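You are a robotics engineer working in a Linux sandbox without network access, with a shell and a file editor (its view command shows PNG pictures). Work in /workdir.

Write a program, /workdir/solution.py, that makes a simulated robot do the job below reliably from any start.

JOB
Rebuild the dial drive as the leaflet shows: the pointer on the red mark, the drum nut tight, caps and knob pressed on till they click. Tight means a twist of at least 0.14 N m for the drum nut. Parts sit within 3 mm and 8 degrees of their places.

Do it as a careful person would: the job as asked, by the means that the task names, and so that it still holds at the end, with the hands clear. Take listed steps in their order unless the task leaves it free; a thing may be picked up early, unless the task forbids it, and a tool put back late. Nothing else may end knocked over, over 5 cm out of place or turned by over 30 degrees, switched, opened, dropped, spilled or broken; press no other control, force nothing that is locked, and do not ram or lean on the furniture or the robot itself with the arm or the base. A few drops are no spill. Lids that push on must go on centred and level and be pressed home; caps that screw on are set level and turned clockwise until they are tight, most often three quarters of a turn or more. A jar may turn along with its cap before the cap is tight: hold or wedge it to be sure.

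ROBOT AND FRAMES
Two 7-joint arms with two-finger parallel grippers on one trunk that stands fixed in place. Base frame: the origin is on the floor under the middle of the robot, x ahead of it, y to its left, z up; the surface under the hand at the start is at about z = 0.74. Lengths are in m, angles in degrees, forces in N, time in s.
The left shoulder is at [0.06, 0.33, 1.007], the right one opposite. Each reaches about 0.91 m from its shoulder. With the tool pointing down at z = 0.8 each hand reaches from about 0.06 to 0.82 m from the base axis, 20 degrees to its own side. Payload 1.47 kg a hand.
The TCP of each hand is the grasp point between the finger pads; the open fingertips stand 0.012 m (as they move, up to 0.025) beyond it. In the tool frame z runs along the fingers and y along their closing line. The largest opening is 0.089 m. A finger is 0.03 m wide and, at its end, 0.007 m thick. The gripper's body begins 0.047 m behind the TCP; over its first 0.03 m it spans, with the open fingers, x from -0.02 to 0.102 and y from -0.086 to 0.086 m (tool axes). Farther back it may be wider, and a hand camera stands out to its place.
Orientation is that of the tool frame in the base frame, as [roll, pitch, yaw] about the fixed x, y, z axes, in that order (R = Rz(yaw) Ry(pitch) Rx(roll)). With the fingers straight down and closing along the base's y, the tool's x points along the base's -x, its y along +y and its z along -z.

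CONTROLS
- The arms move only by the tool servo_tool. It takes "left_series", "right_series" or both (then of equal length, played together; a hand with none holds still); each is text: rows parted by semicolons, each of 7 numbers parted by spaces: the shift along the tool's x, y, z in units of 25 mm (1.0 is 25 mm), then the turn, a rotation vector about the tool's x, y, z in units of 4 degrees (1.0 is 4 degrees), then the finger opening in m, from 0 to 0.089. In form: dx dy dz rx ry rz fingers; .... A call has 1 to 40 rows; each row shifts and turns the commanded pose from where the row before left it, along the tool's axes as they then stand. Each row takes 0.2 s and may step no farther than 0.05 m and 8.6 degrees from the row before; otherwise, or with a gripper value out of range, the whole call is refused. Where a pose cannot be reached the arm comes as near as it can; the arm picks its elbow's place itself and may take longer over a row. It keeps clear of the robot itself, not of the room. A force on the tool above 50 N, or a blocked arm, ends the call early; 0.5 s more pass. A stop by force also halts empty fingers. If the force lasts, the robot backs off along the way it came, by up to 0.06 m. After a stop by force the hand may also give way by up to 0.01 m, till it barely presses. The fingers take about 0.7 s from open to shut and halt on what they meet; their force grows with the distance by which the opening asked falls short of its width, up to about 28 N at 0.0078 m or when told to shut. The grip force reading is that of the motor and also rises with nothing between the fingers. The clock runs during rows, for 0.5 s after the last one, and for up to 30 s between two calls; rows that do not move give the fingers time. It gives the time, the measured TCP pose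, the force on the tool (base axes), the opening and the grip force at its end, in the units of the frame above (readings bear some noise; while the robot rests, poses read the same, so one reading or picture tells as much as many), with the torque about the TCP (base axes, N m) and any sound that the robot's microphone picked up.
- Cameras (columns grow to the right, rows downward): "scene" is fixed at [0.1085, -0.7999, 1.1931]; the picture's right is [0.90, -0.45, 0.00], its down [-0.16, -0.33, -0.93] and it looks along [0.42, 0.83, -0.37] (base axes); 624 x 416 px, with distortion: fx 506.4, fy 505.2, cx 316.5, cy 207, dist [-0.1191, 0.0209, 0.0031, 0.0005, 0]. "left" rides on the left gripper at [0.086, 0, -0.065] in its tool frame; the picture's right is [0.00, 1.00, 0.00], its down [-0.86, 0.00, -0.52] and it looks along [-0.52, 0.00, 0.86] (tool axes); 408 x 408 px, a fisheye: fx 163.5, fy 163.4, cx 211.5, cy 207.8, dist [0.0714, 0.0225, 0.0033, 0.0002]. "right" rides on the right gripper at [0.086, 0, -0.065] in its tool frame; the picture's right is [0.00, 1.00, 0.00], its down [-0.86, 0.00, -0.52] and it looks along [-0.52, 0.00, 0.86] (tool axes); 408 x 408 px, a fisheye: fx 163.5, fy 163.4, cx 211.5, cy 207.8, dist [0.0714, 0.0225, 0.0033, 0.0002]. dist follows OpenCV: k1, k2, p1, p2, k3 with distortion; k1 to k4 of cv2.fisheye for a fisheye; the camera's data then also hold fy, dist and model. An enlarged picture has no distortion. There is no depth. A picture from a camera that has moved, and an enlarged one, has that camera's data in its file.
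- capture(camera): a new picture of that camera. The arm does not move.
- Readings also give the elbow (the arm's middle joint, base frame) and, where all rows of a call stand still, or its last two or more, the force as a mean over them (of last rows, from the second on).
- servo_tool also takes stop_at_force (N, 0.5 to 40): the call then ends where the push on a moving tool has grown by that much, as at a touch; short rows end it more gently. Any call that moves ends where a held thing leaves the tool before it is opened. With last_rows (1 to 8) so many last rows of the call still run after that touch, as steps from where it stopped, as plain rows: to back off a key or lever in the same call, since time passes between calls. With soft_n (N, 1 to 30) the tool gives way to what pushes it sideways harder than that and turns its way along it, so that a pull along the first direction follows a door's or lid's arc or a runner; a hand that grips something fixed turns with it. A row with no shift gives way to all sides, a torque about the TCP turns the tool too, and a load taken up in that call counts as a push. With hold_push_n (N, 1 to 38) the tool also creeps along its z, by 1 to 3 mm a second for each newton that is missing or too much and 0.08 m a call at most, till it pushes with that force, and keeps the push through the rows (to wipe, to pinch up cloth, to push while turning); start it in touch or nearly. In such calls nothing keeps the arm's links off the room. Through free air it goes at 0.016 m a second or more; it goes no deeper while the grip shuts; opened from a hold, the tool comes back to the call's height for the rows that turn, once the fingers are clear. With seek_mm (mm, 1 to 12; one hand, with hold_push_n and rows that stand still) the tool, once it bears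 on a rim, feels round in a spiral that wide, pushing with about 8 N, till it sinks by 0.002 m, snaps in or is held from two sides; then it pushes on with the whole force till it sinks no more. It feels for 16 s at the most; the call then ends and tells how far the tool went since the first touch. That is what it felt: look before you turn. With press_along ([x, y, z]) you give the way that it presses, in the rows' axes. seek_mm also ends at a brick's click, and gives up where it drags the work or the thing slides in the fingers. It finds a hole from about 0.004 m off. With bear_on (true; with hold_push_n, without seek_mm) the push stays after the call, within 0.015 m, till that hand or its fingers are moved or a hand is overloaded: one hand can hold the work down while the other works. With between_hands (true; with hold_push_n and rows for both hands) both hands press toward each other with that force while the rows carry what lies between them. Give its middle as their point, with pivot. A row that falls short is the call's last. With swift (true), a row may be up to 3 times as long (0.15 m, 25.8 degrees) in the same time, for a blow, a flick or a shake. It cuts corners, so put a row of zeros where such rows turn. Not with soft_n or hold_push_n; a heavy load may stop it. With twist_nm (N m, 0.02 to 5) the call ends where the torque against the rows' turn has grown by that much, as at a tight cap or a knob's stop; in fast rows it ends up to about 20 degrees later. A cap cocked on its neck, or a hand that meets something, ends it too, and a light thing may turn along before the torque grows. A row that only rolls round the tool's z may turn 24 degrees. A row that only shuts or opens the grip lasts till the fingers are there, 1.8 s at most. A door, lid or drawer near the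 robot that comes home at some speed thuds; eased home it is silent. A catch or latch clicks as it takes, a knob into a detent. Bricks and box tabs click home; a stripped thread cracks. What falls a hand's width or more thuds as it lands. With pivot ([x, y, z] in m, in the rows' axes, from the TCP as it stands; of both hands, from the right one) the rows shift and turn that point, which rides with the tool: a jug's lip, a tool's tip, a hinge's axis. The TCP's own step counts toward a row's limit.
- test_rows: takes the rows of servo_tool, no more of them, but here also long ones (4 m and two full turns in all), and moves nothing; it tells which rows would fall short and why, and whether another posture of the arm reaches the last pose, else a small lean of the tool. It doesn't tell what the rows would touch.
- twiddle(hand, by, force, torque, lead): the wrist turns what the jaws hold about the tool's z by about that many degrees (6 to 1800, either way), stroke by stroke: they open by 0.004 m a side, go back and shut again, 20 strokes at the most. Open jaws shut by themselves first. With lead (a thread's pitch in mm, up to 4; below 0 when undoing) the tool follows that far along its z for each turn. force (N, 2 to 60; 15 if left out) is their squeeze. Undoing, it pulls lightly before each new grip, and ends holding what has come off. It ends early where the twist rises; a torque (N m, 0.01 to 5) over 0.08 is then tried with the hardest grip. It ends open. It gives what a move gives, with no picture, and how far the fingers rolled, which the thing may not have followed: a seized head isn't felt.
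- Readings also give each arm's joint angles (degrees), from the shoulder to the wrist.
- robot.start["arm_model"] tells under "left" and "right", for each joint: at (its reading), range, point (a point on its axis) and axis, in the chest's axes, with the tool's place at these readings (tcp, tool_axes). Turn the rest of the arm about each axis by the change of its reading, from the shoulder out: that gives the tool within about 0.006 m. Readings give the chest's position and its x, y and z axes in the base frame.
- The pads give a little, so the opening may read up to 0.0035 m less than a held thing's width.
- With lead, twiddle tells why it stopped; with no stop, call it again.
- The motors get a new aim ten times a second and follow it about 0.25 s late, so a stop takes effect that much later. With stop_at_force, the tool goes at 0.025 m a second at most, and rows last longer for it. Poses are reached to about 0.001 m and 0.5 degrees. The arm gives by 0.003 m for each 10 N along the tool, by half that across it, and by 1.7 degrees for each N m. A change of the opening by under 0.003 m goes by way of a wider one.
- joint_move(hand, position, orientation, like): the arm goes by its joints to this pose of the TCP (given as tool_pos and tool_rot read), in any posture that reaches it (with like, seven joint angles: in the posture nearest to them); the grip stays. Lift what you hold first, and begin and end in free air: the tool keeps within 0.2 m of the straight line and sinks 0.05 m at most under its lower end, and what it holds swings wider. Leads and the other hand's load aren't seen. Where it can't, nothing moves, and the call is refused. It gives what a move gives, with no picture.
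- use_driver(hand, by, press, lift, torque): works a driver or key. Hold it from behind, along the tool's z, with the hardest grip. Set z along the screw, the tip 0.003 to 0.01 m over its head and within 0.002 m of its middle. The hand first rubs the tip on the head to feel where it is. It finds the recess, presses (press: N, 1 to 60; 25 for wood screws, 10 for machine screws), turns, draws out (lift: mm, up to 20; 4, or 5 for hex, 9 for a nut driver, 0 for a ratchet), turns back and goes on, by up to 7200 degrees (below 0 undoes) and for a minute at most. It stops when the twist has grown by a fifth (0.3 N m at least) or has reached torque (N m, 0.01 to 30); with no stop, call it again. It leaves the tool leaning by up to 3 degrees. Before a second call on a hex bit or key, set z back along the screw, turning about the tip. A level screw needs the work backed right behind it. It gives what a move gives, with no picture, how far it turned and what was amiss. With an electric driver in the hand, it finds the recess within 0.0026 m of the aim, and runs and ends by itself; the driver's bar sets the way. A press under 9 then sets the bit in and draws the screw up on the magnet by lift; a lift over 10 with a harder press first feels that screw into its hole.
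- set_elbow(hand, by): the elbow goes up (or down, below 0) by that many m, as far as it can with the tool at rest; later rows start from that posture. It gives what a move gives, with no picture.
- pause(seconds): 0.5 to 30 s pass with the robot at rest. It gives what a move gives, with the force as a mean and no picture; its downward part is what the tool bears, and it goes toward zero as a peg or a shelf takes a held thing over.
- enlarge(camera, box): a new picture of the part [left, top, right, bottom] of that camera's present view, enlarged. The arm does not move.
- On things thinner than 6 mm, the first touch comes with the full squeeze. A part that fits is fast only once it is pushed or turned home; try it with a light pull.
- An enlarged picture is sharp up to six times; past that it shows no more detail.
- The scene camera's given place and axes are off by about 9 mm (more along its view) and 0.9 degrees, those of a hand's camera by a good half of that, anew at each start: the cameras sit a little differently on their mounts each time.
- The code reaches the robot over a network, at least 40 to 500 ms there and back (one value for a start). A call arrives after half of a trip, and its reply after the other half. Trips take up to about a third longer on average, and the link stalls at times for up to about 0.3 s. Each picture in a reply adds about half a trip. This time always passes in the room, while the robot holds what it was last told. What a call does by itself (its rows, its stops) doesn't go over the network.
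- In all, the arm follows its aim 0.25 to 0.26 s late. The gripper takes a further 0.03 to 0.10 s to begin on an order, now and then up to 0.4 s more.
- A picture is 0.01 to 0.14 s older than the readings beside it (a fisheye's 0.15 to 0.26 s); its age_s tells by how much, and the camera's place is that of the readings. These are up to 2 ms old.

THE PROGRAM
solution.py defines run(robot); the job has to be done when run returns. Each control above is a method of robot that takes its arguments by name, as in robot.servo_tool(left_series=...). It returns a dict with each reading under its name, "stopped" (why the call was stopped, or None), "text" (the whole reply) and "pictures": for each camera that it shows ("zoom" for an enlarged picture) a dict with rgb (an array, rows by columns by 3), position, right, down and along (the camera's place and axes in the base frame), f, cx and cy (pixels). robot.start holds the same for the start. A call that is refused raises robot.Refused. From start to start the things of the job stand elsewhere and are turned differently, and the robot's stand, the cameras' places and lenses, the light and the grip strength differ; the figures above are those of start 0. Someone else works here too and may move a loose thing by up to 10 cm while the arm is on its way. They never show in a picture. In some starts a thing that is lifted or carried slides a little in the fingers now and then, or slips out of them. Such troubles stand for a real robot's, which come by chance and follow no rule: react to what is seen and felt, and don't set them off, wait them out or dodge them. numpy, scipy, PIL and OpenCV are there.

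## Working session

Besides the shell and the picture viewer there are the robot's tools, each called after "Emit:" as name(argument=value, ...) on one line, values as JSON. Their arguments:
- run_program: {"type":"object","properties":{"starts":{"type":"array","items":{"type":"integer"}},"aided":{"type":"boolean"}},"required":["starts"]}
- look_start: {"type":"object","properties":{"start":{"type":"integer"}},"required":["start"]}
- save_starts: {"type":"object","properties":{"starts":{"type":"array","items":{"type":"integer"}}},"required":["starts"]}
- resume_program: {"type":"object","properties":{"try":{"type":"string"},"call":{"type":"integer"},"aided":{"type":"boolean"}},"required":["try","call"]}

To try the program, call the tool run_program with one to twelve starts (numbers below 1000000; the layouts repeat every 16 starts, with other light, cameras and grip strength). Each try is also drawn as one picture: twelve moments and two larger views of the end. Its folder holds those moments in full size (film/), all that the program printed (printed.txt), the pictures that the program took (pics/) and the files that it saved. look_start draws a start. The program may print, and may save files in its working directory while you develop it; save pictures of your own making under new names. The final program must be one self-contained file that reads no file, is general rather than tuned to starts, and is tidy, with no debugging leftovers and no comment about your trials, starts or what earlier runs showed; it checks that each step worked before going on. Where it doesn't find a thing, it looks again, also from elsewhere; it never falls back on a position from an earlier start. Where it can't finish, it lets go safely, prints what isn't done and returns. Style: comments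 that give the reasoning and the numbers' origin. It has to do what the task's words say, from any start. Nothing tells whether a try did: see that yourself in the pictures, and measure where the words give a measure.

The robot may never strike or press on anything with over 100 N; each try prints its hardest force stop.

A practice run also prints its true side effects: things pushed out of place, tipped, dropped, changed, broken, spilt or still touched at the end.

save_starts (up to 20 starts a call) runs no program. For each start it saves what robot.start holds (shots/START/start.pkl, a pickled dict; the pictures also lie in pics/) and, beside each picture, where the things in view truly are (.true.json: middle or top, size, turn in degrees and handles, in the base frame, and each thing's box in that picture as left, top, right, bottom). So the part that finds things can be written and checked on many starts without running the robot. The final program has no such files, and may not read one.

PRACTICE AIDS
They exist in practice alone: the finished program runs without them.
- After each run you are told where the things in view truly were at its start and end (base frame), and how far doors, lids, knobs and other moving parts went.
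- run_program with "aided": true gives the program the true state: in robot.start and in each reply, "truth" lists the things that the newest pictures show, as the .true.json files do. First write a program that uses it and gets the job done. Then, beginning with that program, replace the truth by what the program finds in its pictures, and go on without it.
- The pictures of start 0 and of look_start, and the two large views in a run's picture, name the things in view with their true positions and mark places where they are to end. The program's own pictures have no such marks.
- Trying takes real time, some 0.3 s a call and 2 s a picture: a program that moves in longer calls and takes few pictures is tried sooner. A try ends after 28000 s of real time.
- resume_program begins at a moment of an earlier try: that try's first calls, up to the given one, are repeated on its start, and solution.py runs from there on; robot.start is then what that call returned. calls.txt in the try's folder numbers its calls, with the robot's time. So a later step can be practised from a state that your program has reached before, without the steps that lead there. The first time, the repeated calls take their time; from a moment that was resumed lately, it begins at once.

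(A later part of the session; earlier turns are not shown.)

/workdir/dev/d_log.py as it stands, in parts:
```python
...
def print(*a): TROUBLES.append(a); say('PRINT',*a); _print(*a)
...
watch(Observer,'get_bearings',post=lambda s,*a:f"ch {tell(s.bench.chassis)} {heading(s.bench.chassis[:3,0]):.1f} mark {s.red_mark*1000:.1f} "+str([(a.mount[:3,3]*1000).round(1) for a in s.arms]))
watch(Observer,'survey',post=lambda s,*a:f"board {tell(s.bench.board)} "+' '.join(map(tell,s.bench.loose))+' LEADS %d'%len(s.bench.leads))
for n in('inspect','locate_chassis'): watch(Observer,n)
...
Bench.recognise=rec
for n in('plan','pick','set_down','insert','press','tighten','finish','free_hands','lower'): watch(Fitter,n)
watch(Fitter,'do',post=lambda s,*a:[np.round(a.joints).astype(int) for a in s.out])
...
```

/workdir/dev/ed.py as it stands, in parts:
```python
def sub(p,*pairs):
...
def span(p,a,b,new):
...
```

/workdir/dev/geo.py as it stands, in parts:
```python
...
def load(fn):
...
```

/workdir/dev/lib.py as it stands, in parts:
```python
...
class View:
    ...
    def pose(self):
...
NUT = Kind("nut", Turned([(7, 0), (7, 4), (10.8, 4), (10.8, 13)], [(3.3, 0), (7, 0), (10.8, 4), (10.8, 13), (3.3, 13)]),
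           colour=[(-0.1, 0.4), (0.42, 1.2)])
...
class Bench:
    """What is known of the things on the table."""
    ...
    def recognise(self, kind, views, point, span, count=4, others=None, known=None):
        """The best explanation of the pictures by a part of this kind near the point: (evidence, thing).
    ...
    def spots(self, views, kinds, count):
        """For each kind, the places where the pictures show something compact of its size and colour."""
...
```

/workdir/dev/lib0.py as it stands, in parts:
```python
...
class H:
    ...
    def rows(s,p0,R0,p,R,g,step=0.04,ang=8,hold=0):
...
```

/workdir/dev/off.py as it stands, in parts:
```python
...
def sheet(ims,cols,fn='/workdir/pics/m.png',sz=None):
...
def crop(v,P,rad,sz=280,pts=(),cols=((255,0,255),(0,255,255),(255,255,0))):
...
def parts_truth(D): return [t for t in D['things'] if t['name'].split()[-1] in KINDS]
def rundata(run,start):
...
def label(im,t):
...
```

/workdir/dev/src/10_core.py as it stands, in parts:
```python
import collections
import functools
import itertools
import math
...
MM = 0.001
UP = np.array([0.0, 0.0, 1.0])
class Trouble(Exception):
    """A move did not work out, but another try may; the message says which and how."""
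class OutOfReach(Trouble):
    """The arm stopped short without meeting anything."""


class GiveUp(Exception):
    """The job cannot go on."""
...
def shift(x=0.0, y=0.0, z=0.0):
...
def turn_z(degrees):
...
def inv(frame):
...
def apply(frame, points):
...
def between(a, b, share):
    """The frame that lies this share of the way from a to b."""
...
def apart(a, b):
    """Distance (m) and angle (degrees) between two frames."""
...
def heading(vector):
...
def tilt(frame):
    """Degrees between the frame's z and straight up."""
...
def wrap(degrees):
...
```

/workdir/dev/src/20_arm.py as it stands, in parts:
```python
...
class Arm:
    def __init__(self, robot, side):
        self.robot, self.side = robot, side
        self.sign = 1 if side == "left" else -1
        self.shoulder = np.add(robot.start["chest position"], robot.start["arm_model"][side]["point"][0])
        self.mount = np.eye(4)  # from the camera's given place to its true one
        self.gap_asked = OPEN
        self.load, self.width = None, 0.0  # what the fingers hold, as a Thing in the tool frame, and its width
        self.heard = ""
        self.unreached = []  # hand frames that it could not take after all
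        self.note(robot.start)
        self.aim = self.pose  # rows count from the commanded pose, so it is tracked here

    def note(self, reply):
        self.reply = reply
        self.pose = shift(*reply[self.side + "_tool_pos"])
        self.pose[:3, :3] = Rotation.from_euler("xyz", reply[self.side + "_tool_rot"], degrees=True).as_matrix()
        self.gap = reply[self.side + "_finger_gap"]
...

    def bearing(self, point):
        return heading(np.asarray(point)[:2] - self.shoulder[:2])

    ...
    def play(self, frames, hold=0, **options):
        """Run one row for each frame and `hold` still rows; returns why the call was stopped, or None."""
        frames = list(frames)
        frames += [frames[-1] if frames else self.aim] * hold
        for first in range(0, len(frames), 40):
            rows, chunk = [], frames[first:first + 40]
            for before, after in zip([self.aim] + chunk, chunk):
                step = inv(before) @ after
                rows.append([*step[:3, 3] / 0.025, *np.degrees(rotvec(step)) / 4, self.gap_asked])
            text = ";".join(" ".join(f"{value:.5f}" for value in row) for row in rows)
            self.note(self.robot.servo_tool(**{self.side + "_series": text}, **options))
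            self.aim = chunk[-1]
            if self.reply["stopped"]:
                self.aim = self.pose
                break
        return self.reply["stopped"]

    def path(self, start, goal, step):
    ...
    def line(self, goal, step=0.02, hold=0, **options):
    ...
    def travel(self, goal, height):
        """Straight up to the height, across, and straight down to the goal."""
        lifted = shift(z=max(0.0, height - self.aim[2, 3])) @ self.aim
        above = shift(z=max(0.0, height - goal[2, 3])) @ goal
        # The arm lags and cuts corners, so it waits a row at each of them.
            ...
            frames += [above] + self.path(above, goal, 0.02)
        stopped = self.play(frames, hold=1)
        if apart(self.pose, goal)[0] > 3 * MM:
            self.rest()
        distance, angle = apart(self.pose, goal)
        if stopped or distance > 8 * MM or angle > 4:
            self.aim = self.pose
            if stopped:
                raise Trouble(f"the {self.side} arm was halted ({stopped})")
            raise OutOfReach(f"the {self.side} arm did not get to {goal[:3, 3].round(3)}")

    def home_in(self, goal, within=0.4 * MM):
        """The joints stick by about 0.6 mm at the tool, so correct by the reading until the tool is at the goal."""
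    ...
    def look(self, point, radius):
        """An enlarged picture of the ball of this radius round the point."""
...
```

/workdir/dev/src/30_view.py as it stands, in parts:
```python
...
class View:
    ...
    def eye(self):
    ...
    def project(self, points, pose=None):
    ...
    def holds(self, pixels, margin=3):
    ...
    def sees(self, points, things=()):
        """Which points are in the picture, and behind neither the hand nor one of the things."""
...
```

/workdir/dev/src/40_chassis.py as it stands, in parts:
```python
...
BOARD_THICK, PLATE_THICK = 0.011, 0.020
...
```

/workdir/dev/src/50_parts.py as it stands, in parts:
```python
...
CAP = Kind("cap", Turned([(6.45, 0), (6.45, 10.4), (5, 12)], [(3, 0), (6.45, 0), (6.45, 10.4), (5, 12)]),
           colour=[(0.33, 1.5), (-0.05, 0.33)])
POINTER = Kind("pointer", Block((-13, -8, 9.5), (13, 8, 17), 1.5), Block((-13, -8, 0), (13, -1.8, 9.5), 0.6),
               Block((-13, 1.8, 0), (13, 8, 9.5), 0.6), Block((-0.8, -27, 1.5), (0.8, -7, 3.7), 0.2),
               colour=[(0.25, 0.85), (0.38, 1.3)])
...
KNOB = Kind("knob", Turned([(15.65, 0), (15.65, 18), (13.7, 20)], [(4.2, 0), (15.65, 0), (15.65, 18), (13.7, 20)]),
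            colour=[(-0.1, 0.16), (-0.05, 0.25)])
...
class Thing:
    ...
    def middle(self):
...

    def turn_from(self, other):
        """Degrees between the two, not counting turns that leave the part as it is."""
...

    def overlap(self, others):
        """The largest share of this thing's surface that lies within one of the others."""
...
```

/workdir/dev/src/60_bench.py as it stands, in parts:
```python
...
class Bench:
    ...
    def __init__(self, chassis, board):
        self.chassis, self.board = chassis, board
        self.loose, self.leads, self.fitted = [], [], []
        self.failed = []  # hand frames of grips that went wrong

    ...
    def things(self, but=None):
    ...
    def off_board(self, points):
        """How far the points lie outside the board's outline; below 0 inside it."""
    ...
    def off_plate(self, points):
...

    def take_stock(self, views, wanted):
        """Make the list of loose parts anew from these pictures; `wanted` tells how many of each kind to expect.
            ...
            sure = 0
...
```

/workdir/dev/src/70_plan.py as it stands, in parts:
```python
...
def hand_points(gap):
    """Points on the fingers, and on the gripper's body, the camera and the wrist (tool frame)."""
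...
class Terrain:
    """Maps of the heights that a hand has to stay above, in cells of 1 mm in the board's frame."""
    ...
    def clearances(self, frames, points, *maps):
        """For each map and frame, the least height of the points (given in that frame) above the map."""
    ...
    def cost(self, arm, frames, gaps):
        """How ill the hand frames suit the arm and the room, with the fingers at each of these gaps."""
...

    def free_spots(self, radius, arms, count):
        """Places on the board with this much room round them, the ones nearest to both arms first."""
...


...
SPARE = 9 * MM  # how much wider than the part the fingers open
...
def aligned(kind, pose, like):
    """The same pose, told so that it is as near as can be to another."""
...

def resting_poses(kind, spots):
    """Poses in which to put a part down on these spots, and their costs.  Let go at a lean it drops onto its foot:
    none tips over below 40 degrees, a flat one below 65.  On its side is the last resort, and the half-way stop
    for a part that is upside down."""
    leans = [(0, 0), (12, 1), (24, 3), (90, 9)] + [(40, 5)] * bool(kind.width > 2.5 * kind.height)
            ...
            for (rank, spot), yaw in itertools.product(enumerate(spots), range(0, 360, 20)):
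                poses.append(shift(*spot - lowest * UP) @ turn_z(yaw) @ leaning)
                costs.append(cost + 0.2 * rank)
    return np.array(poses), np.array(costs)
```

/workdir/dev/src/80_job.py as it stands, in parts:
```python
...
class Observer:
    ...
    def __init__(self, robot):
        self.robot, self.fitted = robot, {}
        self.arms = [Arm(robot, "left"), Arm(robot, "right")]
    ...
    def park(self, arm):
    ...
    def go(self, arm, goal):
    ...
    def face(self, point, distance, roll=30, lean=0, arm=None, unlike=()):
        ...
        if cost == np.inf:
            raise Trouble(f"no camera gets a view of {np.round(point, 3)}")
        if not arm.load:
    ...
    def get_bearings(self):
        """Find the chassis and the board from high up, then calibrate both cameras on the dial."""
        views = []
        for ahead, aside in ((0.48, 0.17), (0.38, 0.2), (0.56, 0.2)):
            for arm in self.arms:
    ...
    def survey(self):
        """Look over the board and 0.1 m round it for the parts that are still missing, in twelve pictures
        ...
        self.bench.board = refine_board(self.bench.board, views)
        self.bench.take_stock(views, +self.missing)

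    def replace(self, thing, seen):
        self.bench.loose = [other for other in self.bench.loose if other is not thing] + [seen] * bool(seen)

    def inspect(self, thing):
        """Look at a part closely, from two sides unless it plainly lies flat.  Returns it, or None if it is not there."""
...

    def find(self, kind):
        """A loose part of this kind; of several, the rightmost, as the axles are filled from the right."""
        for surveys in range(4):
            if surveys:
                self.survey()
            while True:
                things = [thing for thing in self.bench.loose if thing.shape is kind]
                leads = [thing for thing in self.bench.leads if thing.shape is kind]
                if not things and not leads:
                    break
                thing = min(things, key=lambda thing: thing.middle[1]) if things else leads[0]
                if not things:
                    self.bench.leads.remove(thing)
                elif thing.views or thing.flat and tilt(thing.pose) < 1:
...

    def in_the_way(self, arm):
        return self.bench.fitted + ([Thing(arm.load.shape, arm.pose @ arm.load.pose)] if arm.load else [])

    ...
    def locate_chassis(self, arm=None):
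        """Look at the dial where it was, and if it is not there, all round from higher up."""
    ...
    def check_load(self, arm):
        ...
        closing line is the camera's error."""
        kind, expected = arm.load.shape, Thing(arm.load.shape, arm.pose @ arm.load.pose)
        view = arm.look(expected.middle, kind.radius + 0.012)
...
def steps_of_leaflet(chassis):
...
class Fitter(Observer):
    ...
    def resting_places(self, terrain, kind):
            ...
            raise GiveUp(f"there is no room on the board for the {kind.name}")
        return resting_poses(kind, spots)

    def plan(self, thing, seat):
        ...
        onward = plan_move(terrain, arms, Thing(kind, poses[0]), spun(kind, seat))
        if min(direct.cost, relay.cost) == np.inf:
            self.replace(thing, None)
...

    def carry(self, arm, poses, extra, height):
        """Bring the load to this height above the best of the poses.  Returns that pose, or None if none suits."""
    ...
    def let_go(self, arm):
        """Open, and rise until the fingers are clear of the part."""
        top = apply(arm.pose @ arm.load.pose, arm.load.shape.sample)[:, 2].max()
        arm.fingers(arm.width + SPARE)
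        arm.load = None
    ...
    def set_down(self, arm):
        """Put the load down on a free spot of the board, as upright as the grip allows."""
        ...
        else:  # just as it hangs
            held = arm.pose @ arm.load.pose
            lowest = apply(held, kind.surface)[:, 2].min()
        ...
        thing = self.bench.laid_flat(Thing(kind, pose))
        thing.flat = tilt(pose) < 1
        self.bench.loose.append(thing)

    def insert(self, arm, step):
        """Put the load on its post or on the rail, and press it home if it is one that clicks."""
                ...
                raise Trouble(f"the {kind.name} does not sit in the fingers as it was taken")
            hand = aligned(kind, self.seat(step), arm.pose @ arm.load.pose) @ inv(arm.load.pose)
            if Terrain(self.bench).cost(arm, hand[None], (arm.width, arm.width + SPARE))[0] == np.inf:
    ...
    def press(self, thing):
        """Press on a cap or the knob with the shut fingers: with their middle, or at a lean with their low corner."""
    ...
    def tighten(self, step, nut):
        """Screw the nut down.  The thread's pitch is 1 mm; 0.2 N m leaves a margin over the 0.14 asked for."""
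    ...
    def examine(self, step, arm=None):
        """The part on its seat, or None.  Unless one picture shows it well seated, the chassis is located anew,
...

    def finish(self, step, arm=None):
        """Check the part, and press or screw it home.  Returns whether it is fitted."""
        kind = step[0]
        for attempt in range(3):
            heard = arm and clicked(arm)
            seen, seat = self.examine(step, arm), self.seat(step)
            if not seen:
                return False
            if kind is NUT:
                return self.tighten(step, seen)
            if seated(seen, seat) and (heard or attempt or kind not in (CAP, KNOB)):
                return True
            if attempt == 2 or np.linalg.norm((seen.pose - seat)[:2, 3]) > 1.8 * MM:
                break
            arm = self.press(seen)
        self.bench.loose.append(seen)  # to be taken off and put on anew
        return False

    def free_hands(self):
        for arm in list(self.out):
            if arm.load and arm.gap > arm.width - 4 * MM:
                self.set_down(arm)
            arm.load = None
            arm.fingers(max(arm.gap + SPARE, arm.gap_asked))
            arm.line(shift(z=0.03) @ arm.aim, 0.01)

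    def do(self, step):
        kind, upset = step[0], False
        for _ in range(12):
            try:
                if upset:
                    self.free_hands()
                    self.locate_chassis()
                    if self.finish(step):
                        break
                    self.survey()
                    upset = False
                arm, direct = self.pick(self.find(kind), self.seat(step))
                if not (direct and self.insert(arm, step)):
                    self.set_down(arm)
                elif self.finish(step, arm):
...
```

```bash
cd /workdir; sed -n 1,2p runs/019_start47/log.txt; sed -n 20,40p runs/019_start47/log.txt | cut -c1-700; sed -n 95,117p runs/019_start47/log.txt | cut -c1-200; cat dev/src/40_chassis.py | sed -n 1,70p
```

```text
 101.7 get_bearings -> None ch [484.7  23.6 771.8] -88.9 mark -56.2 [array([ -0.7,   2.7, -14.1]), array([ 4.3, -5.6,  4.3])]
 154.7 survey -> None board [533.5 -15.6 751.8] <drum [ 693.4 -212.6  761.8] t0F> <cap [462.1 215.9 757.8] t0F> <cap [622.2 178.6 757.8] t0F> <pulley [373.6  26.4 760.3] t16> <knob [ 466.8 -155.4  761.8] t0F> <flywheel [346.8 -48.9 752.9] t4> <cap [591.3 234.6 757.8] t0F> <pulley [679.3  30.2 756.3] t0F> <pulley [694.6 -48.3 756.3] t0F> <pointer [407.3 226.3 760.3] t0F> <nut [ 835.1 -168.4  751.6] t90F> LEADS 7
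 238.7       recognise 1 (0.7838 <pulley [372.7  26.1 756.3] t0F>)
 238.7   inspect <pulley [373.6  26.4 760.3] t16> -> <pulley [372.7  26.1 756.3] t0F> 
 238.7     plan <pulley [372.7  26.1 756.3] t0F> [475.9  15.4 777.8] -> (Plan 1.6r w23 a0 h0 r52 x-0 True) 
 243.6       recognise 2 (0.3879 <pulley [372.7  26.1 756.3] t0F>)
 243.6   pick RAISED Trouble('the pulley is not where it was')
 243.6 PRINT pulley: the pulley is not where it was; looking again
 248.5   free_hands -> None 
 251.6       chassis seen [ 0.4  -0.32] 0.04 144
 251.6   locate_chassis -> None 
 254.6       chassis seen [ 0.1  -0.12] 0.01 113
 254.6     glance_at_dial r  -> True 
 254.6     check_seat  pulley -> None None
 257.9       chassis seen [ 0.31 -0.42] 0.02 142
 257.9     locate_chassis -> None 
 262.6     check_seat  pulley -> None None
 262.6   finish (pulley middle axle 6) -> False 
 315.7   survey -> None board [533.7 -15.2 751.8] <cap [461.9 216.1 757.8] t0F> <knob [ 466.7 -155.5  761.8] t0F> <cap [622.3 178.8 757.8] t0F> <pulley [679.5  31.1 756.3] t0F> <drum [ 693.6 -212.3  761.8] t0F> <pulley [395.8   6.8 756.3] t0F> <cap [591.4 234.8 757.8] t0F> <flywheel [347.6 -48.5 754. ] t12> <pointer [406.5 226.4 760.3] t0F> <nut [535.8  68.6 779.9] t75> LEADS 15
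 315.7     plan <pulley [395.8   6.8 756.3] t0F> [475.9  15.4 777.8] -> (Plan 1.6l w23 a0 h0 r45 x-0 True) 
 351.1       recognise 1 (0.8055 <pulley [395.7   6.7 756.3] t0F>)
 363.0   pick <pulley [395.8   6.8 756.3] t0F> [475.9  15.4 777.8] -> (l True) 
 366.5       chassis seen [-0.01  0.1 ] -0.04 50
 501.6     plan <cap [591.4 234.8 757.8] t0F> [525.6 136.4 786.8] -> (Plan 1.2l w13 a0 h0 r52 x-0 True) 
 507.4       recognise 1 (0.8155 <cap [590.6 234.5 757.8] t0F>)
 514.8   pick <cap [591.4 234.8 757.8] t0F> [525.6 136.4 786.8] -> (l True) 
 518.4       chassis seen [-0.53 -0.05] -0.12 110
 518.4     glance_at_dial l  -> True 
 518.4     check_load l ->  moved [-0.3 -0.   0.7] pitch 1.2
 530.4       #331  l {'stop_at_force': 5} z816.3 F [-0.7, -0.8, 0.8] gap 0.0128 STOP  
 530.4     lower l [525.1 136.1 815.3] -> 0.000979 
 532.9       #332  l {'stop_at_force': 14} z814.8 F [-1.5, -0.3, 0.2] gap 0.0128 STOP snap 
 535.4   insert l (cap axle at the dial's low end 15) -> True 
 536.7       chassis seen [-0.64  0.04] -0.14 110
 536.7     glance_at_dial l  -> True 
 536.7     check_seat  cap -> <cap [525.5 136.5 792.5] t0> off [-0.1  0.1 -0.3] ang 0.0 ev 0.80
 536.7   finish (cap axle at the dial's low end 15) l -> True 
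 536.7 do (cap axle at the dial's low end 15) -> None [array([  32,   16,  -10,  120,    3,   43, -128])]
 536.7     plan <pointer [406.5 226.4 760.3] t0F> [526.6  80.6 774.3] -> (Plan 0.1l w16 a0 h0 r71 x-0 False) 
 546.2       recognise 1 (0.7662 <pointer [406.5 225.  760.3] t0F>)
 562.3   pick <pointer [406.5 226.4 760.3] t0F> [526.6  80.6 774.3] -> (l False) 
 567.7     check_load l ->  moved [0.2 0.  0.9] pitch 0.8
 572.1       #356  l {'stop_at_force': 3} z782.8 F [-0.7, -0.2, 0.8] gap 0.0158 STOP  
 572.1     lower l [614.5   4.9 783.7] -> -0.0009118 
 574.7   set_down l -> None 
 574.7     plan <pointer [613.7   4.6 760.3] t0F> [526.6  80.6 774.3] -> (Plan 0.0l w16 a0 h0 r50 x-0 False) 
# ---------------------------------------------------------------- the chassis
# Its frame lies in the middle of the plate's top: x runs along the dial toward the high numbers, y toward
# the rail.  All sizes were measured by triangulation from twenty close pictures.

TABLE_Z = 0.74  # a first guess only; the calibration measures the real height
BOARD_THICK, PLATE_THICK = 0.011, 0.020
BOARD_HALF = np.array([0.165, 0.28])
PLATE_HALF = np.array([0.130, 0.061])
DIAL_HALF_LENGTH, DIAL_Y = 0.088, (0.011, 0.035)
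DIAL_MIDDLE = np.array([0.0, 0.023, 0.0])
RAIL_Y, RAIL_HEIGHT = 0.043, 0.012


class Post:
    def __init__(self, name, x, y, collar, seat, radius, top):
        """In mm: place, corner radius and height of the hexagonal collar, radius and height of the pin."""
        self.name, self.foot = name, np.array([x, y, 0]) * MM
        self.collar, self.seat, self.radius, self.top = collar * MM, seat * MM, radius * MM, top * MM
        self.piece = Turned([(collar, 0), (collar, seat), (radius, seat), (radius, top)], at=(x, y))


AXLES = [Post("axle at the dial's low end", -112, 43, 5.7, 6, 2, 22),
         Post("middle axle", 8, -9, 5.7, 6, 2, 22),
         Post("axle at the dial's high end", 112, 43, 5.7, 6, 2, 22)]
DRUM_SHAFT = Post("drum shaft", -62, -19, 10.2, 6, 3, 40)
DRIVE_SHAFT = Post("drive shaft", 72, -25, 9.2, 4, 3, 29)
POSTS = AXLES + [DRUM_SHAFT, DRIVE_SHAFT]
FITTINGS = Shape(Block((-88, 41.5, 0), (88, 44.5, 12)), *(post.piece for post in POSTS))  # the rail and the posts


def dial_marks():
    """Points and tangents of the black dial's border (clockwise) and of its white ticks (every 8 mm),
    and which of them are ticks."""
    half, (near, far) = DIAL_HALF_LENGTH, DIAL_Y
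    marks = []
    for x in np.linspace(-0.97, 0.97, 44) * half:
        marks += [(x, far, 1, 0, 0), (x, near, -1, 0, 0)]
    for y in np.linspace(near + 2 * MM, far - 2 * MM, 10):
        marks += [(-half, y, 0, 1, 0), (half, y, 0, -1, 0)]
    marks += [(x * MM, y * MM, 0, 1, 1) for x in range(-80, 81, 8) for y in (25.5, 28.2)]
    marks = np.array(marks)
    zero = np.zeros(len(marks))
    return np.c_[marks[:, :2], zero], np.c_[marks[:, 2:4], zero], marks[:, 4] > 0


DIAL_POINTS, DIAL_TANGENTS, DIAL_TICKS = dial_marks()
DIAL_ENDS = abs(DIAL_POINTS[:, 0]) == DIAL_HALF_LENGTH


def dial_marks_in_sight(view, chassis, things):
    """Which of the dial's marks are in the picture and not behind the hand, the fittings or these things."""
    points = apply(chassis, DIAL_POINTS)
    return view.sees(points, things) & ~FITTINGS.hides(DIAL_POINTS, apply(inv(chassis), view.eye))


def match_dial(view, chassis, wanted, reach, pose):
    """Find the wanted marks within `reach` pixels of where a camera at this pose would have them.
    Returns the numbers of the marks found, their pixels and their normals."""
    pixels, normals = view.across(apply(chassis, DIAL_POINTS), DIAL_TANGENTS @ chassis[:3, :3].T, pose)
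    tones, steps = view.profiles(pixels, normals, reach)
    light = tones[..., :2].mean(-1)
    border = light[:, 5:-1] - light[:, 1:-5]  # the brass outside is lighter than the dial
    tick = light[:, 3:-3] - np.maximum(light[:, :-6], light[:, 6:])
    offset, strength = peaks(np.where(DIAL_TICKS[:, None], tick, border), steps)
    good = np.flatnonzero(wanted & (strength > 0.08) & view.holds(pixels))
    return good, (pixels + normals * offset[:, None])[good], normals[good]


def dial_misfit(view, chassis, match, pose=None):
    marks, pixels, normals = match
```

```bash
cd /workdir/dev; cat > t39.py <<'E'
from off import *
D=rundata(19,47)
for t in parts_truth(D): print(t['name'],t['centre'],t.get('foot_top_z'),t.get('tilt',''))
nut=[t for t in parts_truth(D) if 'nut' in t['name']][0]; P=np.array(nut['centre'])
ims=[]
S=[e for e in D['log'] if e['tag']=='survey']
for e in S:
    v=e['view']
    if v.holds(v.project(P[None]))[0]: ims.append(label(crop(v,P,0.045,250),f"{e['t']:.0f} sees {v.sees(P[None])}"))
for Q in ((.8351,-.1684,.7516),(.5358,.0686,.7799)):
  Q=np.array(Q)
  for e in S[:12] if Q[0]>.8 else S[12:]:
    v=e['view']
    if v.holds(v.project(Q[None]))[0]: ims.append(label(crop(v,Q,0.045,250),f"{e['t']:.0f} ghost"))
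sheet(ims,4)
for V in (S[:12],S[12:]):
    V=[e['view'] for e in V]; B=Bench(D['chassis'],D['board'])
    for sc,p,v in B.spots(V,[NUT],14)[NUT]:
        ball = p + NUT.radius * np.r_[np.eye(3), -np.eye(3)]
        also = [o for o in V if o is not v and o.sees(ball).all()]
        ev,th=B.recognise(NUT,[v]+also[:1],p,0.6*NUT.radius+.006,2)
        print('%.2f'%sc,(p*1000).round(),len(also),'%.2f'%ev,(th.middle*1000).round(),round(tilt(th.pose)),th.flat,'TRUE' if np.linalg.norm((p-P)[:2])<.02 else '')
    print()
E
python3 t39.py; cat src/30_view.py
```

```text
nylon pulley [0.373, 0.026, 0.755] [0.751, 0.76] 0
nylon pulley [0.679, 0.03, 0.755] [0.751, 0.76] 0
nylon pulley [0.695, -0.049, 0.755] [0.751, 0.76] 0
cord drum [0.694, -0.213, 0.761] [0.751, 0.771] 0
zinc flywheel [0.348, -0.049, 0.753] [0.738, 0.767] 14
orange pointer [0.415, 0.22, 0.759] [0.751, 0.768] 0
red axle cap [0.622, 0.178, 0.757] [0.751, 0.763] 0
red axle cap [0.591, 0.234, 0.757] [0.751, 0.763] 0
red axle cap [0.462, 0.215, 0.757] [0.751, 0.763] 0
drum nut [0.397, 0.273, 0.75] [0.735, 0.765] 56
black drive knob [0.467, -0.156, 0.761] [0.751, 0.771] 0
2.31 [476.  93. 758.] 1 0.27 [462.  85. 778.] 180 True 
1.61 [397. 269. 758.] 0 0.29 [397. 273. 749.] 64 False TRUE
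1.42 [543. -93. 758.] 0 0.23 [529. -93. 782.] 120 False 
1.33 [ 824. -172.  758.] 0 0.46 [ 835. -168.  752.] 90 True 
1.30 [758. 335. 758.] 0 0.33 [752. 347. 749.] 59 False 
1.29 [537. 137. 758.] 1 0.18 [529. 141. 779.] 74 False 
1.26 [495.  88. 758.] 1 0.26 [463.  85. 781.] 158 False 
1.13 [489. 105. 758.] 1 0.29 [465.  86. 778.] 180 True 
1.08 [801. 312. 758.] 0 0.26 [807. 314. 749.] 36 False 
1.02 [449. 125. 758.] 1 0.26 [429. 114. 782.] 90 True 
0.99 [ 821. -240.  758.] 0 0.38 [ 846. -246.  752.] 90 True 
0.94 [472. -52. 758.] 1 0.18 [461. -48. 782.] 130 False 
0.88 [ 442. -100.  758.] 1 0.13 [424. -85. 782.] 72 False 
0.86 [438. 149. 758.] 2 0.19 [421. 136. 781.] 80 False 

1.73 [468.  95. 758.] 1 0.28 [465.  87. 777.] 15 False 
1.62 [399. 273. 758.] 0 0.46 [396. 275. 749.] 56 False TRUE
1.51 [534. 150. 758.] 1 0.18 [529. 147. 783.] 90 True 
1.15 [544.  64. 758.] 0 0.52 [536.  69. 780.] 75 False 
1.06 [ 816. -180.  758.] 0 0.53 [ 846. -189.  750.] 77 False 
1.04 [780. 317. 758.] 0 0.19 [804. 321. 750.] 32 False 
0.91 [488.  84. 758.] 1 0.18 [488.  72. 782.] 95 False 
0.89 [511. 130. 758.] 1 0.15 [505. 116. 779.] 117 False 
0.87 [487. 104. 758.] 1 0.27 [465.  88. 776.] 16 False 
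0.86 [801. 314. 758.] 0 0.19 [803. 301. 752.] 120 False 
0.83 [510. -97. 758.] 1 0.13 [506. -96. 777.] 72 False 
0.82 [434. 150. 758.] 1 0.14 [451. 150. 783.] 90 True 
0.80 [ 437. -101.  758.] 1 0.14 [444. -97. 776.] 113 False 
0.79 [748. 366. 758.] 0 0.51 [744. 358. 750.] 69 False 

# ---------------------------------------------------------------- pictures

class View:
    """An enlarged (so undistorted) picture of a hand camera."""

    def __init__(self, picture, arm):
        self.arm, self.hand, self.gap = arm, arm.pose, arm.gap
        self.rgb = picture["rgb"]
        self.f, self.middle = picture["f"], np.array([picture["cx"], picture["cy"]])
        self.given = shift(*picture["position"])
        axes = np.array([picture["right"], picture["down"], picture["along"]]).T
        self.given[:3, :3] = Rotation.from_matrix(axes).as_matrix()
        # Logarithms make an edge as strong in shadow as in glare; the 15 keeps grain in the dark down.
        self.tone = gaussian_filter(np.log(self.rgb.astype(np.float32) + 15), (0.7, 0.7, 0))

    @property
    def pose(self):
        return self.given @ self.arm.mount

    @property
    def eye(self):
        return self.pose[:3, 3]

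    def project(self, points, pose=None):
        local = apply(inv(self.pose if pose is None else pose), points)
        return self.middle + self.f * local[..., :2] / np.maximum(local[..., 2:], 1e-3)

    def holds(self, pixels, margin=3):
        return ((pixels > margin) & (pixels < np.array(self.rgb.shape[1::-1]) - 1 - margin)).all(-1)

    def sample(self, image, pixels):
        flat = pixels.reshape(-1, pixels.shape[-2], 2).astype(np.float32)
        values = cv2.remap(image, flat[..., 0], flat[..., 1], cv2.INTER_LINEAR, borderMode=cv2.BORDER_REPLICATE)
        return values.reshape(pixels.shape[:-1] + image.shape[2:])

    def redraw(self, grid):
        """The tones at a grid of points in space, smoothed to the grid's cell, and which of them are in sight."""
        pixels = self.project(grid)
        cell = np.median(np.linalg.norm(np.diff(pixels, axis=0), axis=-1))
        tone = cv2.GaussianBlur(self.tone, (0, 0), 0.35 * cell) if cell > 1.5 else self.tone
        seen = self.sample(self.clear, pixels) > 0.99
        return self.sample(tone, pixels), seen & self.holds(pixels)

    def clear(self):
        """1 where the picture shows the room, 0 where it shows the hand."""
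        rows, columns = self.rgb.shape[:2]
        pixels = np.dstack(np.meshgrid(np.arange(1.5, columns, 4), np.arange(1.5, rows, 4)))
        rays = np.dstack([(pixels - self.middle) / self.f, np.ones(pixels.shape[:2])])
        clear = (~self.behind_hand(apply(self.pose, rays))).astype(np.float32)
        return cv2.resize(cv2.erode(clear, np.ones((3, 3))), (columns, rows))

    def field(self):
        return edge_field(self.tone, 1.3)

    def behind_hand(self, points):
        """Which points the fingers or the gripper's body hide."""
        eye, points = apply(inv(self.hand), self.eye), apply(inv(self.hand), points)
        tip, side = fingertip(self.gap), self.gap / 2
        hidden = crosses_box(eye, points, (-0.04, -0.09, -0.2), (0.03, 0.09, -0.042))[0]
        for sign in (-1, 1):
            for thickness, end in ((0.009, tip + MM), (0.018, tip - 0.018), (0.045, tip - 0.045)):
                low, high = sorted((sign * (side - 0.5 * MM), sign * (side + thickness)))
                hidden |= crosses_box(eye, points, (-0.0165, low, -0.06), (0.0165, high, end))[0]
        return hidden

    def sees(self, points, things=()):
        """Which points are in the picture, and behind neither the hand nor one of the things."""
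        seen = self.holds(self.project(points)) & ~self.behind_hand(points)
        for thing in things:
            back = inv(thing.pose)
            seen &= ~thing.shape.hides(apply(back, points), apply(back, self.eye))
        return seen

    def across(self, points, tangents, pose=None):
        """Where edge points lie in the picture, and the edges' normals there."""
        pixels = self.project(points, pose)
        along = unit(self.project(points + 1e-4 * tangents, pose) - pixels)
        return pixels, np.stack([along[..., 1], -along[..., 0]], -1)

    def profiles(self, pixels, normals, reach):
        """Tones along each normal at half-pixel steps, averaged over 3 pixels along the edge."""
        steps = np.arange(-2 * reach - 3, 2 * reach + 4) / 2
        line = pixels[:, None] + normals[:, None] * steps[:, None]
        along = (normals[:, ::-1] * (1, -1))[:, None]
        return sum(self.sample(self.tone, line + k * along) for k in (-1, 0, 1)) / 3, steps[3:-3]


def doubled(directions):
    """A direction in a picture with its angle doubled, so that opposite ones are alike and square ones opposed."""
    x, y = np.moveaxis(directions, -1, 0)
    return np.stack([x * x - y * y, 2 * x * y], -1)


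def edge_field(tone, blur):
    """The doubled normals of a picture's edges, each edge worth up to 1 and spread by `blur` pixels.  Summed
    along an outline, edges that follow it add up while clutter cancels out."""
    dx, dy = (cv2.Sobel(tone, cv2.CV_32F, *order, scale=1 / 8) for order in ((1, 0), (0, 1)))
    crest = cv2.Canny((1000 * dx).astype(np.int16), (1000 * dy).astype(np.int16), 8, 14, L2gradient=True) > 0
    power = (dx * dx + dy * dy).mean(-1, keepdims=True)
    field = doubled(np.stack([dx, dy], -1)).mean(2) / (power + 0.02 ** 2) * crest[..., None]
    field = cv2.GaussianBlur(field, (0, 0), blur) * (2.5 * blur)
    return field / np.maximum(1, np.linalg.norm(field, axis=-1, keepdims=True))


def likeness(tone, colour):
    """1 where red / green and green / blue (as logarithms) lie within the colour's ranges, fading to 0."""
    ratios = tone[..., :2] - tone[..., 1:]
    low, high = np.array(colour, np.float32).T
    return np.clip(1 - np.maximum(low - ratios, ratios - high).max(-1) / 0.07, 0, 1)


def flat_grid(frame, half, cell):
    """A grid of points in the frame's xy plane, round its origin."""
    x, y = (np.arange(-round(h / cell), round(h / cell) + 1) * cell for h in np.broadcast_to(half, 2))
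    return apply(frame, np.dstack(np.meshgrid(x, y, [0.0])))


def peaks(response, steps, weights=1.0):
    """Place (finer than a step) and height of each row's best peak; the height is 0 where there is none."""
    inner = response[:, 1:-1]
    is_peak = (inner >= response[:, :-2]) & (inner > response[:, 2:])
    best = np.where(is_peak, (response * weights)[:, 1:-1], -np.inf).argmax(1) + 1
    rows = np.arange(len(best))
    before, height, after = (response[rows, best + k] for k in (-1, 0, 1))
    fine = np.clip(0.5 * (before - after) / np.minimum(before - 2 * height + after, -1e-9), -1, 1)
    return steps[best] + 0.5 * fine, np.where(is_peak.any(1), height, 0.0)
```

View /workdir/pics/m.png

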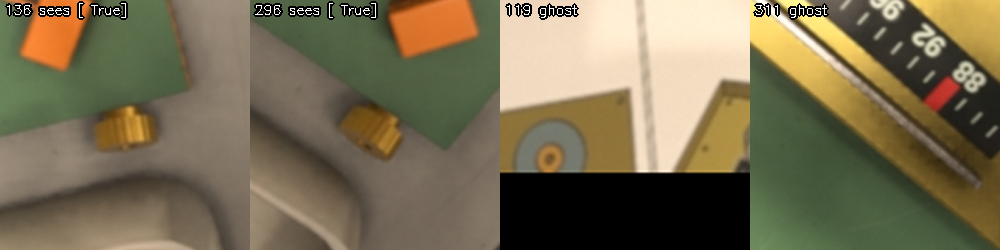

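```bash
cd /workdir/dev; cat ed.py; cat t32.py; cat > e40.py <<'E'
from ed import *
sub('src/10_core.py',("import collections\n","import collections\nimport contextlib\n"),
 ('"""The arm stopped short without meeting anything."""','"""The arm cannot get there, though nothing is in its way."""'))
sub('src/20_arm.py',
('''        """Run one row for each frame and `hold` still rows; returns why the call was stopped, or None."""''',
 '''        """Run one row for each frame and `hold` still rows.  A move that feels its way returns why it was stopped,
        or None; for any other a stop means that it has hit something or lost its load."""'''),
('''                self.aim = self.pose
                break
        return self.reply["stopped"]
''','''                self.aim = self.pose
                if not options:
                    raise Trouble(f"the {self.side} arm was halted ({self.reply['stopped']})")
                break
        return self.reply["stopped"]
'''),
("        stopped = self.play(frames, hold=1)\n","        self.play(frames, hold=1)\n"),
('''        if stopped or distance > 8 * MM or angle > 4:
            self.aim = self.pose
            if stopped:
                raise Trouble(f"the {self.side} arm was halted ({stopped})")
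''','''        if distance > 8 * MM or angle > 4:
            self.aim = self.pose
'''))
sub('src/60_bench.py',
("        self.loose, self.leads, self.fitted = [], [], []\n","        self.loose, self.fitted = [], []\n"))
s=open('src/60_bench.py').read(); s=s[:s.index("    def take_stock(")]+'''    def finds(self, views, wanted):
        """The parts that these pictures seem to show, as (score, thing), the likeliest first.  `wanted` tells how
        many of each kind to expect."""
        rated = []
        for kind, spots in self.spots(views, list(wanted), 14).items():
            sure = 0
            for _, point, view in spots:
                if sure < wanted[kind]:
                    # A second picture from another side tells a solid from a stain or a picture on the leaflet.
                    ball = point + kind.radius * np.r_[np.eye(3), -np.eye(3)]
                    also = [other for other in views if other is not view and other.sees(ball).all()]
                    evidence, thing = self.recognise(kind, [view] + also[:1], point, 0.6 * kind.radius + 6 * MM, 2)
                    if evidence > 0.22 and thing.overlap(self.things()[2:]) < 0.1:
                        # A chance fit is rarer on a big outline, and commoner on the chassis and round the board.
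                        astray = max(0.0, self.off_board(thing.middle) - kind.radius)
                        doubt = min(3 * astray, 0.2) + 0.2 * (self.off_plate(thing.middle) < 0)
                        rated.append((evidence + 0.3 * kind.width - doubt, thing))
                        sure += evidence > 0.75
        return sorted(rated, key=lambda item: -item[0])


'''
open('src/60_bench.py','w').write(s)
sub('src/50_parts.py',('''    def turn_from(self, other):''','''    @property
    def standing(self):
        """Whether it lies flat, the way up that it is fitted."""
        return self.flat and (tilt(self.pose) < 1 or self.shape.reversible and tilt(self.pose) > 179)

    def turn_from(self, other):'''))
sub('src/70_plan.py',
('''    def free_spots(''','''    def hover(self, hand, gap, top):
        """The way by which the fingers come to a grip, and the frame from which they set out: 15 mm above the
        part's top and clear of the clutter.  Straight down is free by the maps.  But beside the board a rim may hang
        over leaning fingers; coming along their own length, they sweep no room that they do not fill in the end."""
        fingers = hand_points(gap)[0]
        way = UP if self.clearances(hand[None], fingers, self.clutter)[0][0] > 0 else -hand[:3, 2]
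        for distance in np.arange(0.03, 0.2, 0.002):
            frame = shift(*distance * way) @ hand
            clutter, = self.clearances(frame[None], fingers, self.clutter)
            if apply(frame, fingers)[:, 2].min() > top + 0.015 and clutter[0] > 5 * MM:
                break
        return frame

    def free_spots('''),
('''        """The way by which the fingers come to a grip, and the frame from which they set out: 15 mm above the
        part's top and clear of the clutter.  Straight down is free by the maps.  But beside the board a rim may hang
        over leaning fingers; coming along their own length, they sweep no room that they do not fill in the end."""
''','''        """The frame from which the fingers set out for a grip: 15 mm above the part's top and clear of the clutter.
        Straight down is free by the maps.  But beside the board a rim may hang over leaning fingers; coming along
        their own length, they sweep no room that they do not fill in the end."""
'''),
("def resting_poses(kind, spots):","def resting_poses(kind, spots, seat):"),
('''    for a part that is upside down."""''','''    for a part that is upside down.  The pointer is best laid down turned as it is to sit."""'''),
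('''                poses.append(shift(*spot - lowest * UP) @ turn_z(yaw) @ leaning)
                costs.append(cost + 0.2 * rank)''','''                poses.append(shift(*spot - lowest * UP) @ turn_z(heading(seat[:3, 0]) + yaw) @ leaning)
                costs.append(cost + 0.2 * rank + (0 if kind.round else abs(wrap(yaw)) / 90))'''),
("resting_poses(kind, spots, seat)","resting_poses(kind, spots, chassis)"),("heading(seat[:3, 0]) + yaw","heading(chassis[:3, 0]) + yaw"))
J='src/80_job.py'
sub(J,("self.robot, self.fitted = robot, {}","self.robot = robot"),
('raise Trouble(f"no camera gets','raise OutOfReach(f"no camera gets'),
('''        self.bench.take_stock(views, +self.missing)
''','''        loose = self.bench.loose = []
        for score, thing in self.bench.finds(views, +self.missing):
            wanted = sum(other.shape is thing.shape for other in loose) < self.missing[thing.shape]
            if wanted and all(max(thing.overlap([other]), other.overlap([thing])) < 0.1 for other in loose):
                if score > 0.6 and thing.standing:
                    loose.append(thing)
                else:  # a chance fit would stand in the way of later plans
                    with contextlib.suppress(OutOfReach):
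                        self.inspect(thing)
'''),
("        self.bench.loose = [other for other in self.bench.loose if","        self.bench.loose[:] = [other for other in self.bench.loose if"),
("        return resting_poses(kind, spots)","        return resting_poses(kind, spots, self.bench.chassis)"),
('''        views = []
        for ahead, aside in''','''        views, self.out = [], list(self.arms)
        for ahead, aside in'''))
span(J,"    def find(self, kind):","    def in_the_way(",'''    def find(self, kind):
        """A loose part of this kind; of several, the rightmost, as the axles are filled from the right."""
        for surveys in range(4):
            if surveys:
                self.survey()
            for thing in sorted(self.bench.loose, key=lambda thing: thing.middle[1]):
                if thing.shape is kind:
                    thing = thing if thing.views or thing.standing else self.inspect(thing)
                    if thing:
                        return thing
        raise GiveUp(f"no {kind.name} is to be found")

''')
span(J,"        if min(direct.cost, relay.cost) == np.inf:","    def carry(",'''        if min(direct.cost, relay.cost + onward.cost) == np.inf:
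            raise Trouble(f"the fingers find no way to bring the {kind.name} to its seat")
        # Each further handling is a risk, so it has to be worth something.
        return (direct, True) if direct.cost < relay.cost + onward.cost + 1.5 else (relay, False)

    def pick(self, thing, seat):
        """Take the part.  Returns the arm, and whether the grip suits the seat."""
        kind = thing.shape
        for _ in range(3):
            plan, direct = self.plan(thing, seat)
            arm, wide = plan.arm, plan.width + SPARE + 0.02  # wide enough to see all of the part
            arm.gap_asked = wide
            self.go(arm, Terrain(self.bench).hover(plan.start @ plan.grip, wide, thing.top))
            # Someone may have moved it meanwhile, so the last look comes from just above.
            view, others = arm.look(thing.middle, kind.radius + 0.02), self.bench.things(thing)
            views = thing.views[-2:] + [view]
            _, seen = self.bench.recognise(kind, views, thing.middle, 0.012, 4, others, thing)
            if seen.evidence([view], others) < (0.5 if seen.flat else 0.35):
                raise Trouble(f"the {kind.name} is not where it was")
            seen.views, before = views, thing
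            self.replace(thing, seen)
            thing = seen
            if seen.flat != before.flat or seen.turn_from(before) > 12:
                thing = self.inspect(seen)
                if not thing:
                    raise Trouble(f"the {kind.name} does not lie as it seemed to")
                continue
            hand, terrain = aligned(kind, seen.pose, plan.start) @ plan.grip, Terrain(self.bench, thing)
            if np.isfinite(terrain.cost(arm, hand[None], (plan.width, plan.width + SPARE))[0]):
                self.grasp(plan, thing, hand, terrain.hover(hand, wide, thing.top))
                return arm, direct
        raise Trouble(f"no grip on the {kind.name} holds up at a closer look")

    def grasp(self, plan, thing, hand, hover):
        """Feel the way from the hover to the grip, shut the fingers and come back."""
        arm, name, fault = plan.arm, thing.shape.name, None
        depth = thing.top + 5 * MM - apply(hand, hand_points(plan.width)[0])[:, 2].min()
        above = between(hand, hover, min(1.0, depth / (hover - hand)[2, 3]))
        arm.gap_asked = plan.width + SPARE
        arm.line(hover, hold=2)
        for goal in (above, hand):
            if arm.line(goal, 0.004, stop_at_force=6) and arm.pose[2, 3] > goal[2, 3] + 1.2 * MM:
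                fault = f"a finger met something beside the {name}"
                break
            arm.home_in(goal, 0.7 * MM)
        else:
            arm.fingers(0)
            if not -3.5 * MM < arm.gap - plan.width < 1.5 * MM:  # the pads give by up to 3.5 mm
                fault = f"the fingers closed to {arm.gap / MM:.1f} mm on the {name}"
        if fault:
            self.bench.failed.append(hand)
            arm.fingers(plan.width + SPARE)
            arm.line(hover, 0.008)
            raise Trouble(fault)
        self.replace(thing, None)
        arm.width = plan.width
        arm.load = Thing(thing.shape, shift(*(inv(arm.pose) @ hand)[:3, 3] * (1, 0, 1)) @ inv(plan.grip))
        # First straight up, as the part may lie against the board's edge.
        raised = shift(z=BOARD_THICK + MM) @ arm.aim
        arm.play(arm.path(arm.aim, raised, 0.006) + [raised] + arm.path(raised, hover, 0.01))

''')
sub('src/50_parts.py',('''    @property
    def standing(self):''','''    @property
    def top(self):
        return apply(self.pose, self.shape.sample)[:, 2].max()

    @property
    def standing(self):'''))
sub(J,("        top = apply(arm.pose @ arm.load.pose, arm.load.shape.sample)[:, 2].max()\n","        top = arm.held().top\n"),
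("([Thing(arm.load.shape, arm.pose @ arm.load.pose)] if arm.load else [])","([arm.held()] if arm.load else [])"),
("kind, expected = arm.load.shape, Thing(arm.load.shape, arm.pose @ arm.load.pose)","kind, expected = arm.load.shape, arm.held()"),
("held = arm.pose @ arm.load.pose","held = arm.held().pose"),
("aligned(kind, self.seat(step), arm.pose @ arm.load.pose)","aligned(kind, self.seat(step), arm.held().pose)"),
('''        thing.flat = tilt(pose) < 1
''','''        thing.flat = tilt(pose) < 1  # else it has dropped onto its foot and needs a look
'''))
sub('src/20_arm.py',('''    def bearing(self, point):''','''    def held(self):
        return Thing(self.load.shape, self.pose @ self.load.pose)

    def bearing(self, point):'''))
s=open(J).read(); s=s[:s.index("    def finish(self")]+'''    def finish(self, step, arm=None):
        """Check the part, and press or screw it home.  Returns whether it is fitted, and the part if it is there."""
        kind = step[0]
        for attempt in range(3):
            heard = arm and clicked(arm)
            seen, seat = self.examine(step, arm), self.seat(step)
            if not seen:
                break
            if kind is NUT:
                return self.tighten(step, seen), seen
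            if seated(seen, seat) and (heard or attempt or kind not in (CAP, KNOB)):
                return True, seen
            if attempt == 2 or np.linalg.norm((seen.pose - seat)[:2, 3]) > 1.8 * MM:
                break
            arm = self.press(seen)
        return False, seen

    def free_hands(self):
        for arm in list(self.out):
            if arm.load and arm.gap > arm.width - 4 * MM:
                self.set_down(arm)
            arm.load = None
            arm.fingers(max(arm.gap + SPARE, arm.gap_asked))
            arm.line(shift(z=0.03) @ arm.aim, 0.01)

    def do(self, step, in_doubt=False):
        """Fit one part.  After any trouble, take stock anew: the part may be on its seat, or anywhere."""
        kind = step[0]
        for _ in range(24):
            try:
                if in_doubt:
                    self.free_hands()
                    self.locate_chassis()
                    fitted, seen = self.finish(step)
                else:
                    arm, direct = self.pick(self.find(kind), self.seat(step))
                    if not (direct and self.insert(arm, step)):
                        self.set_down(arm)
                        continue
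                    fitted, seen = self.finish(step, arm)
                if fitted:
                    break
                if seen:
                    self.bench.loose.append(seen)  # to be taken off and put on anew
                else:
                    self.survey()
                in_doubt = False
            except (Trouble, self.robot.Refused) as trouble:
                print(f"{kind.name}: {trouble}; looking again")
                in_doubt = True
        else:
            raise GiveUp(f"the {kind.name} could not be fitted")
        self.bench.fitted.append(Thing(kind, self.seat(step)))
        self.missing[kind] -= 1

    def persist(self, action):
        for _ in range(3):
            try:
                return action()
            except (Trouble, self.robot.Refused) as trouble:
                print(f"{trouble}; trying again")
        raise GiveUp("three tries did not help")

    def rebuild(self):
        self.persist(self.get_bearings)
        self.persist(self.survey)
        steps = steps_of_leaflet(self.bench.chassis)
        for step in steps:
            self.do(step)
        # The pointer alone is not held by anything, and the fingers have since worked next to it.
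        self.bench.fitted = [thing for thing in self.bench.fitted if thing.shape is not POINTER]
        self.missing[POINTER] += 1
        self.do(next(step for step in steps if step[0] is POINTER), in_doubt=True)

    def withdraw(self):
        if self.bench:  # else the hands have never come down
            self.free_hands()
            for arm in list(self.out):
                self.park(arm)


def seated(thing, seat):
    """Within 1.8 mm and 5 degrees: the job allows 3 mm and 8 degrees, and the pictures err by up to 1 mm."""
    return bool(thing) and np.all(np.less(apart(thing.pose, seat), (1.8 * MM, 5)))


def clicked(arm):
    return "snap" in arm.heard or "click" in arm.heard


def run(robot):
    fitter = Fitter(robot)
    try:
        fitter.rebuild()
    except GiveUp as why:
        print(f"Stopped, as {why}.  Not fitted:", ", ".join(kind.name for kind in fitter.missing.elements()))
    try:
        fitter.persist(fitter.withdraw)
    except GiveUp as why:
        print(f"The hands could not be drawn back, as {why}.")
'''
open(J,'w').write(s)
sub('d_log.py',("+' LEADS %d'%len(s.bench.leads))",")"),("'plan','pick',","'plan','pick','grasp',"))
E
python3 e40.py && ./build.sh d_log.py && echo ok
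```

```text
def sub(p,*pairs):
    p='/workdir/dev/'+p; s=open(p).read()
    for a,b in pairs:
        assert a in s,a
        s=s.replace(a,b)
    open(p,'w').write(s)
def span(p,a,b,new):
    p='/workdir/dev/'+p; s=open(p).read(); i=s.index(a); j=s.index(b,i) if b else len(s)
    open(p,'w').write(s[:i]+new+s[j:])
from off import *
import lib
def surveys(D):
    S=[];cur=[]
    for e in D['log']:
        if e['tag']=='survey':
            cur.append(e)
            if len(cur)==12: S.append(cur); cur=[]
    return S
def truth_of(S):
    T={}
    for e in S:
        for t in e['truth']:
            if t['name'].split()[-1] in KINDS: T[tuple(t['centre'])]=t
    ch=S[0]['chassis']
    return [t for t in T.values() if not (t['centre'][2]>.775)]
if __name__=='__main__':
  for run,st in[(13,32),(13,41),(13,46),(17,34),(17,37),(17,42),(17,36)]:
    D=rundata(run,st)
    for S in surveys(D)[:2]:
        b=Bench(S[0]['chassis'],D['board']); T=truth_of(S); V=[e['view'] for e in S]
        W=collections.Counter(kind(t) for t in T); t0=time.time()
        b.take_stock(V,W); out=[]
        for t in T:
            d=[(np.linalg.norm(th.middle-t['centre']),th) for th in b.loose if th.shape is kind(t)]
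            if not d or min(d,key=lambda x:x[0])[0]>.012:
                l=[i for i,th in enumerate([x for x in b.leads if x.shape is kind(t)]) if np.linalg.norm(th.middle-t['centre'])<.012]
                out.append(f"MISS {kind(t).name} {t['centre']} lead{l} seen{sum(v.sees(np.array([t['centre']]))[0] for v in V)}")
        print(run,st,len(T),'%.0fs'%(time.time()-t0),out,flush=True)
ok
```

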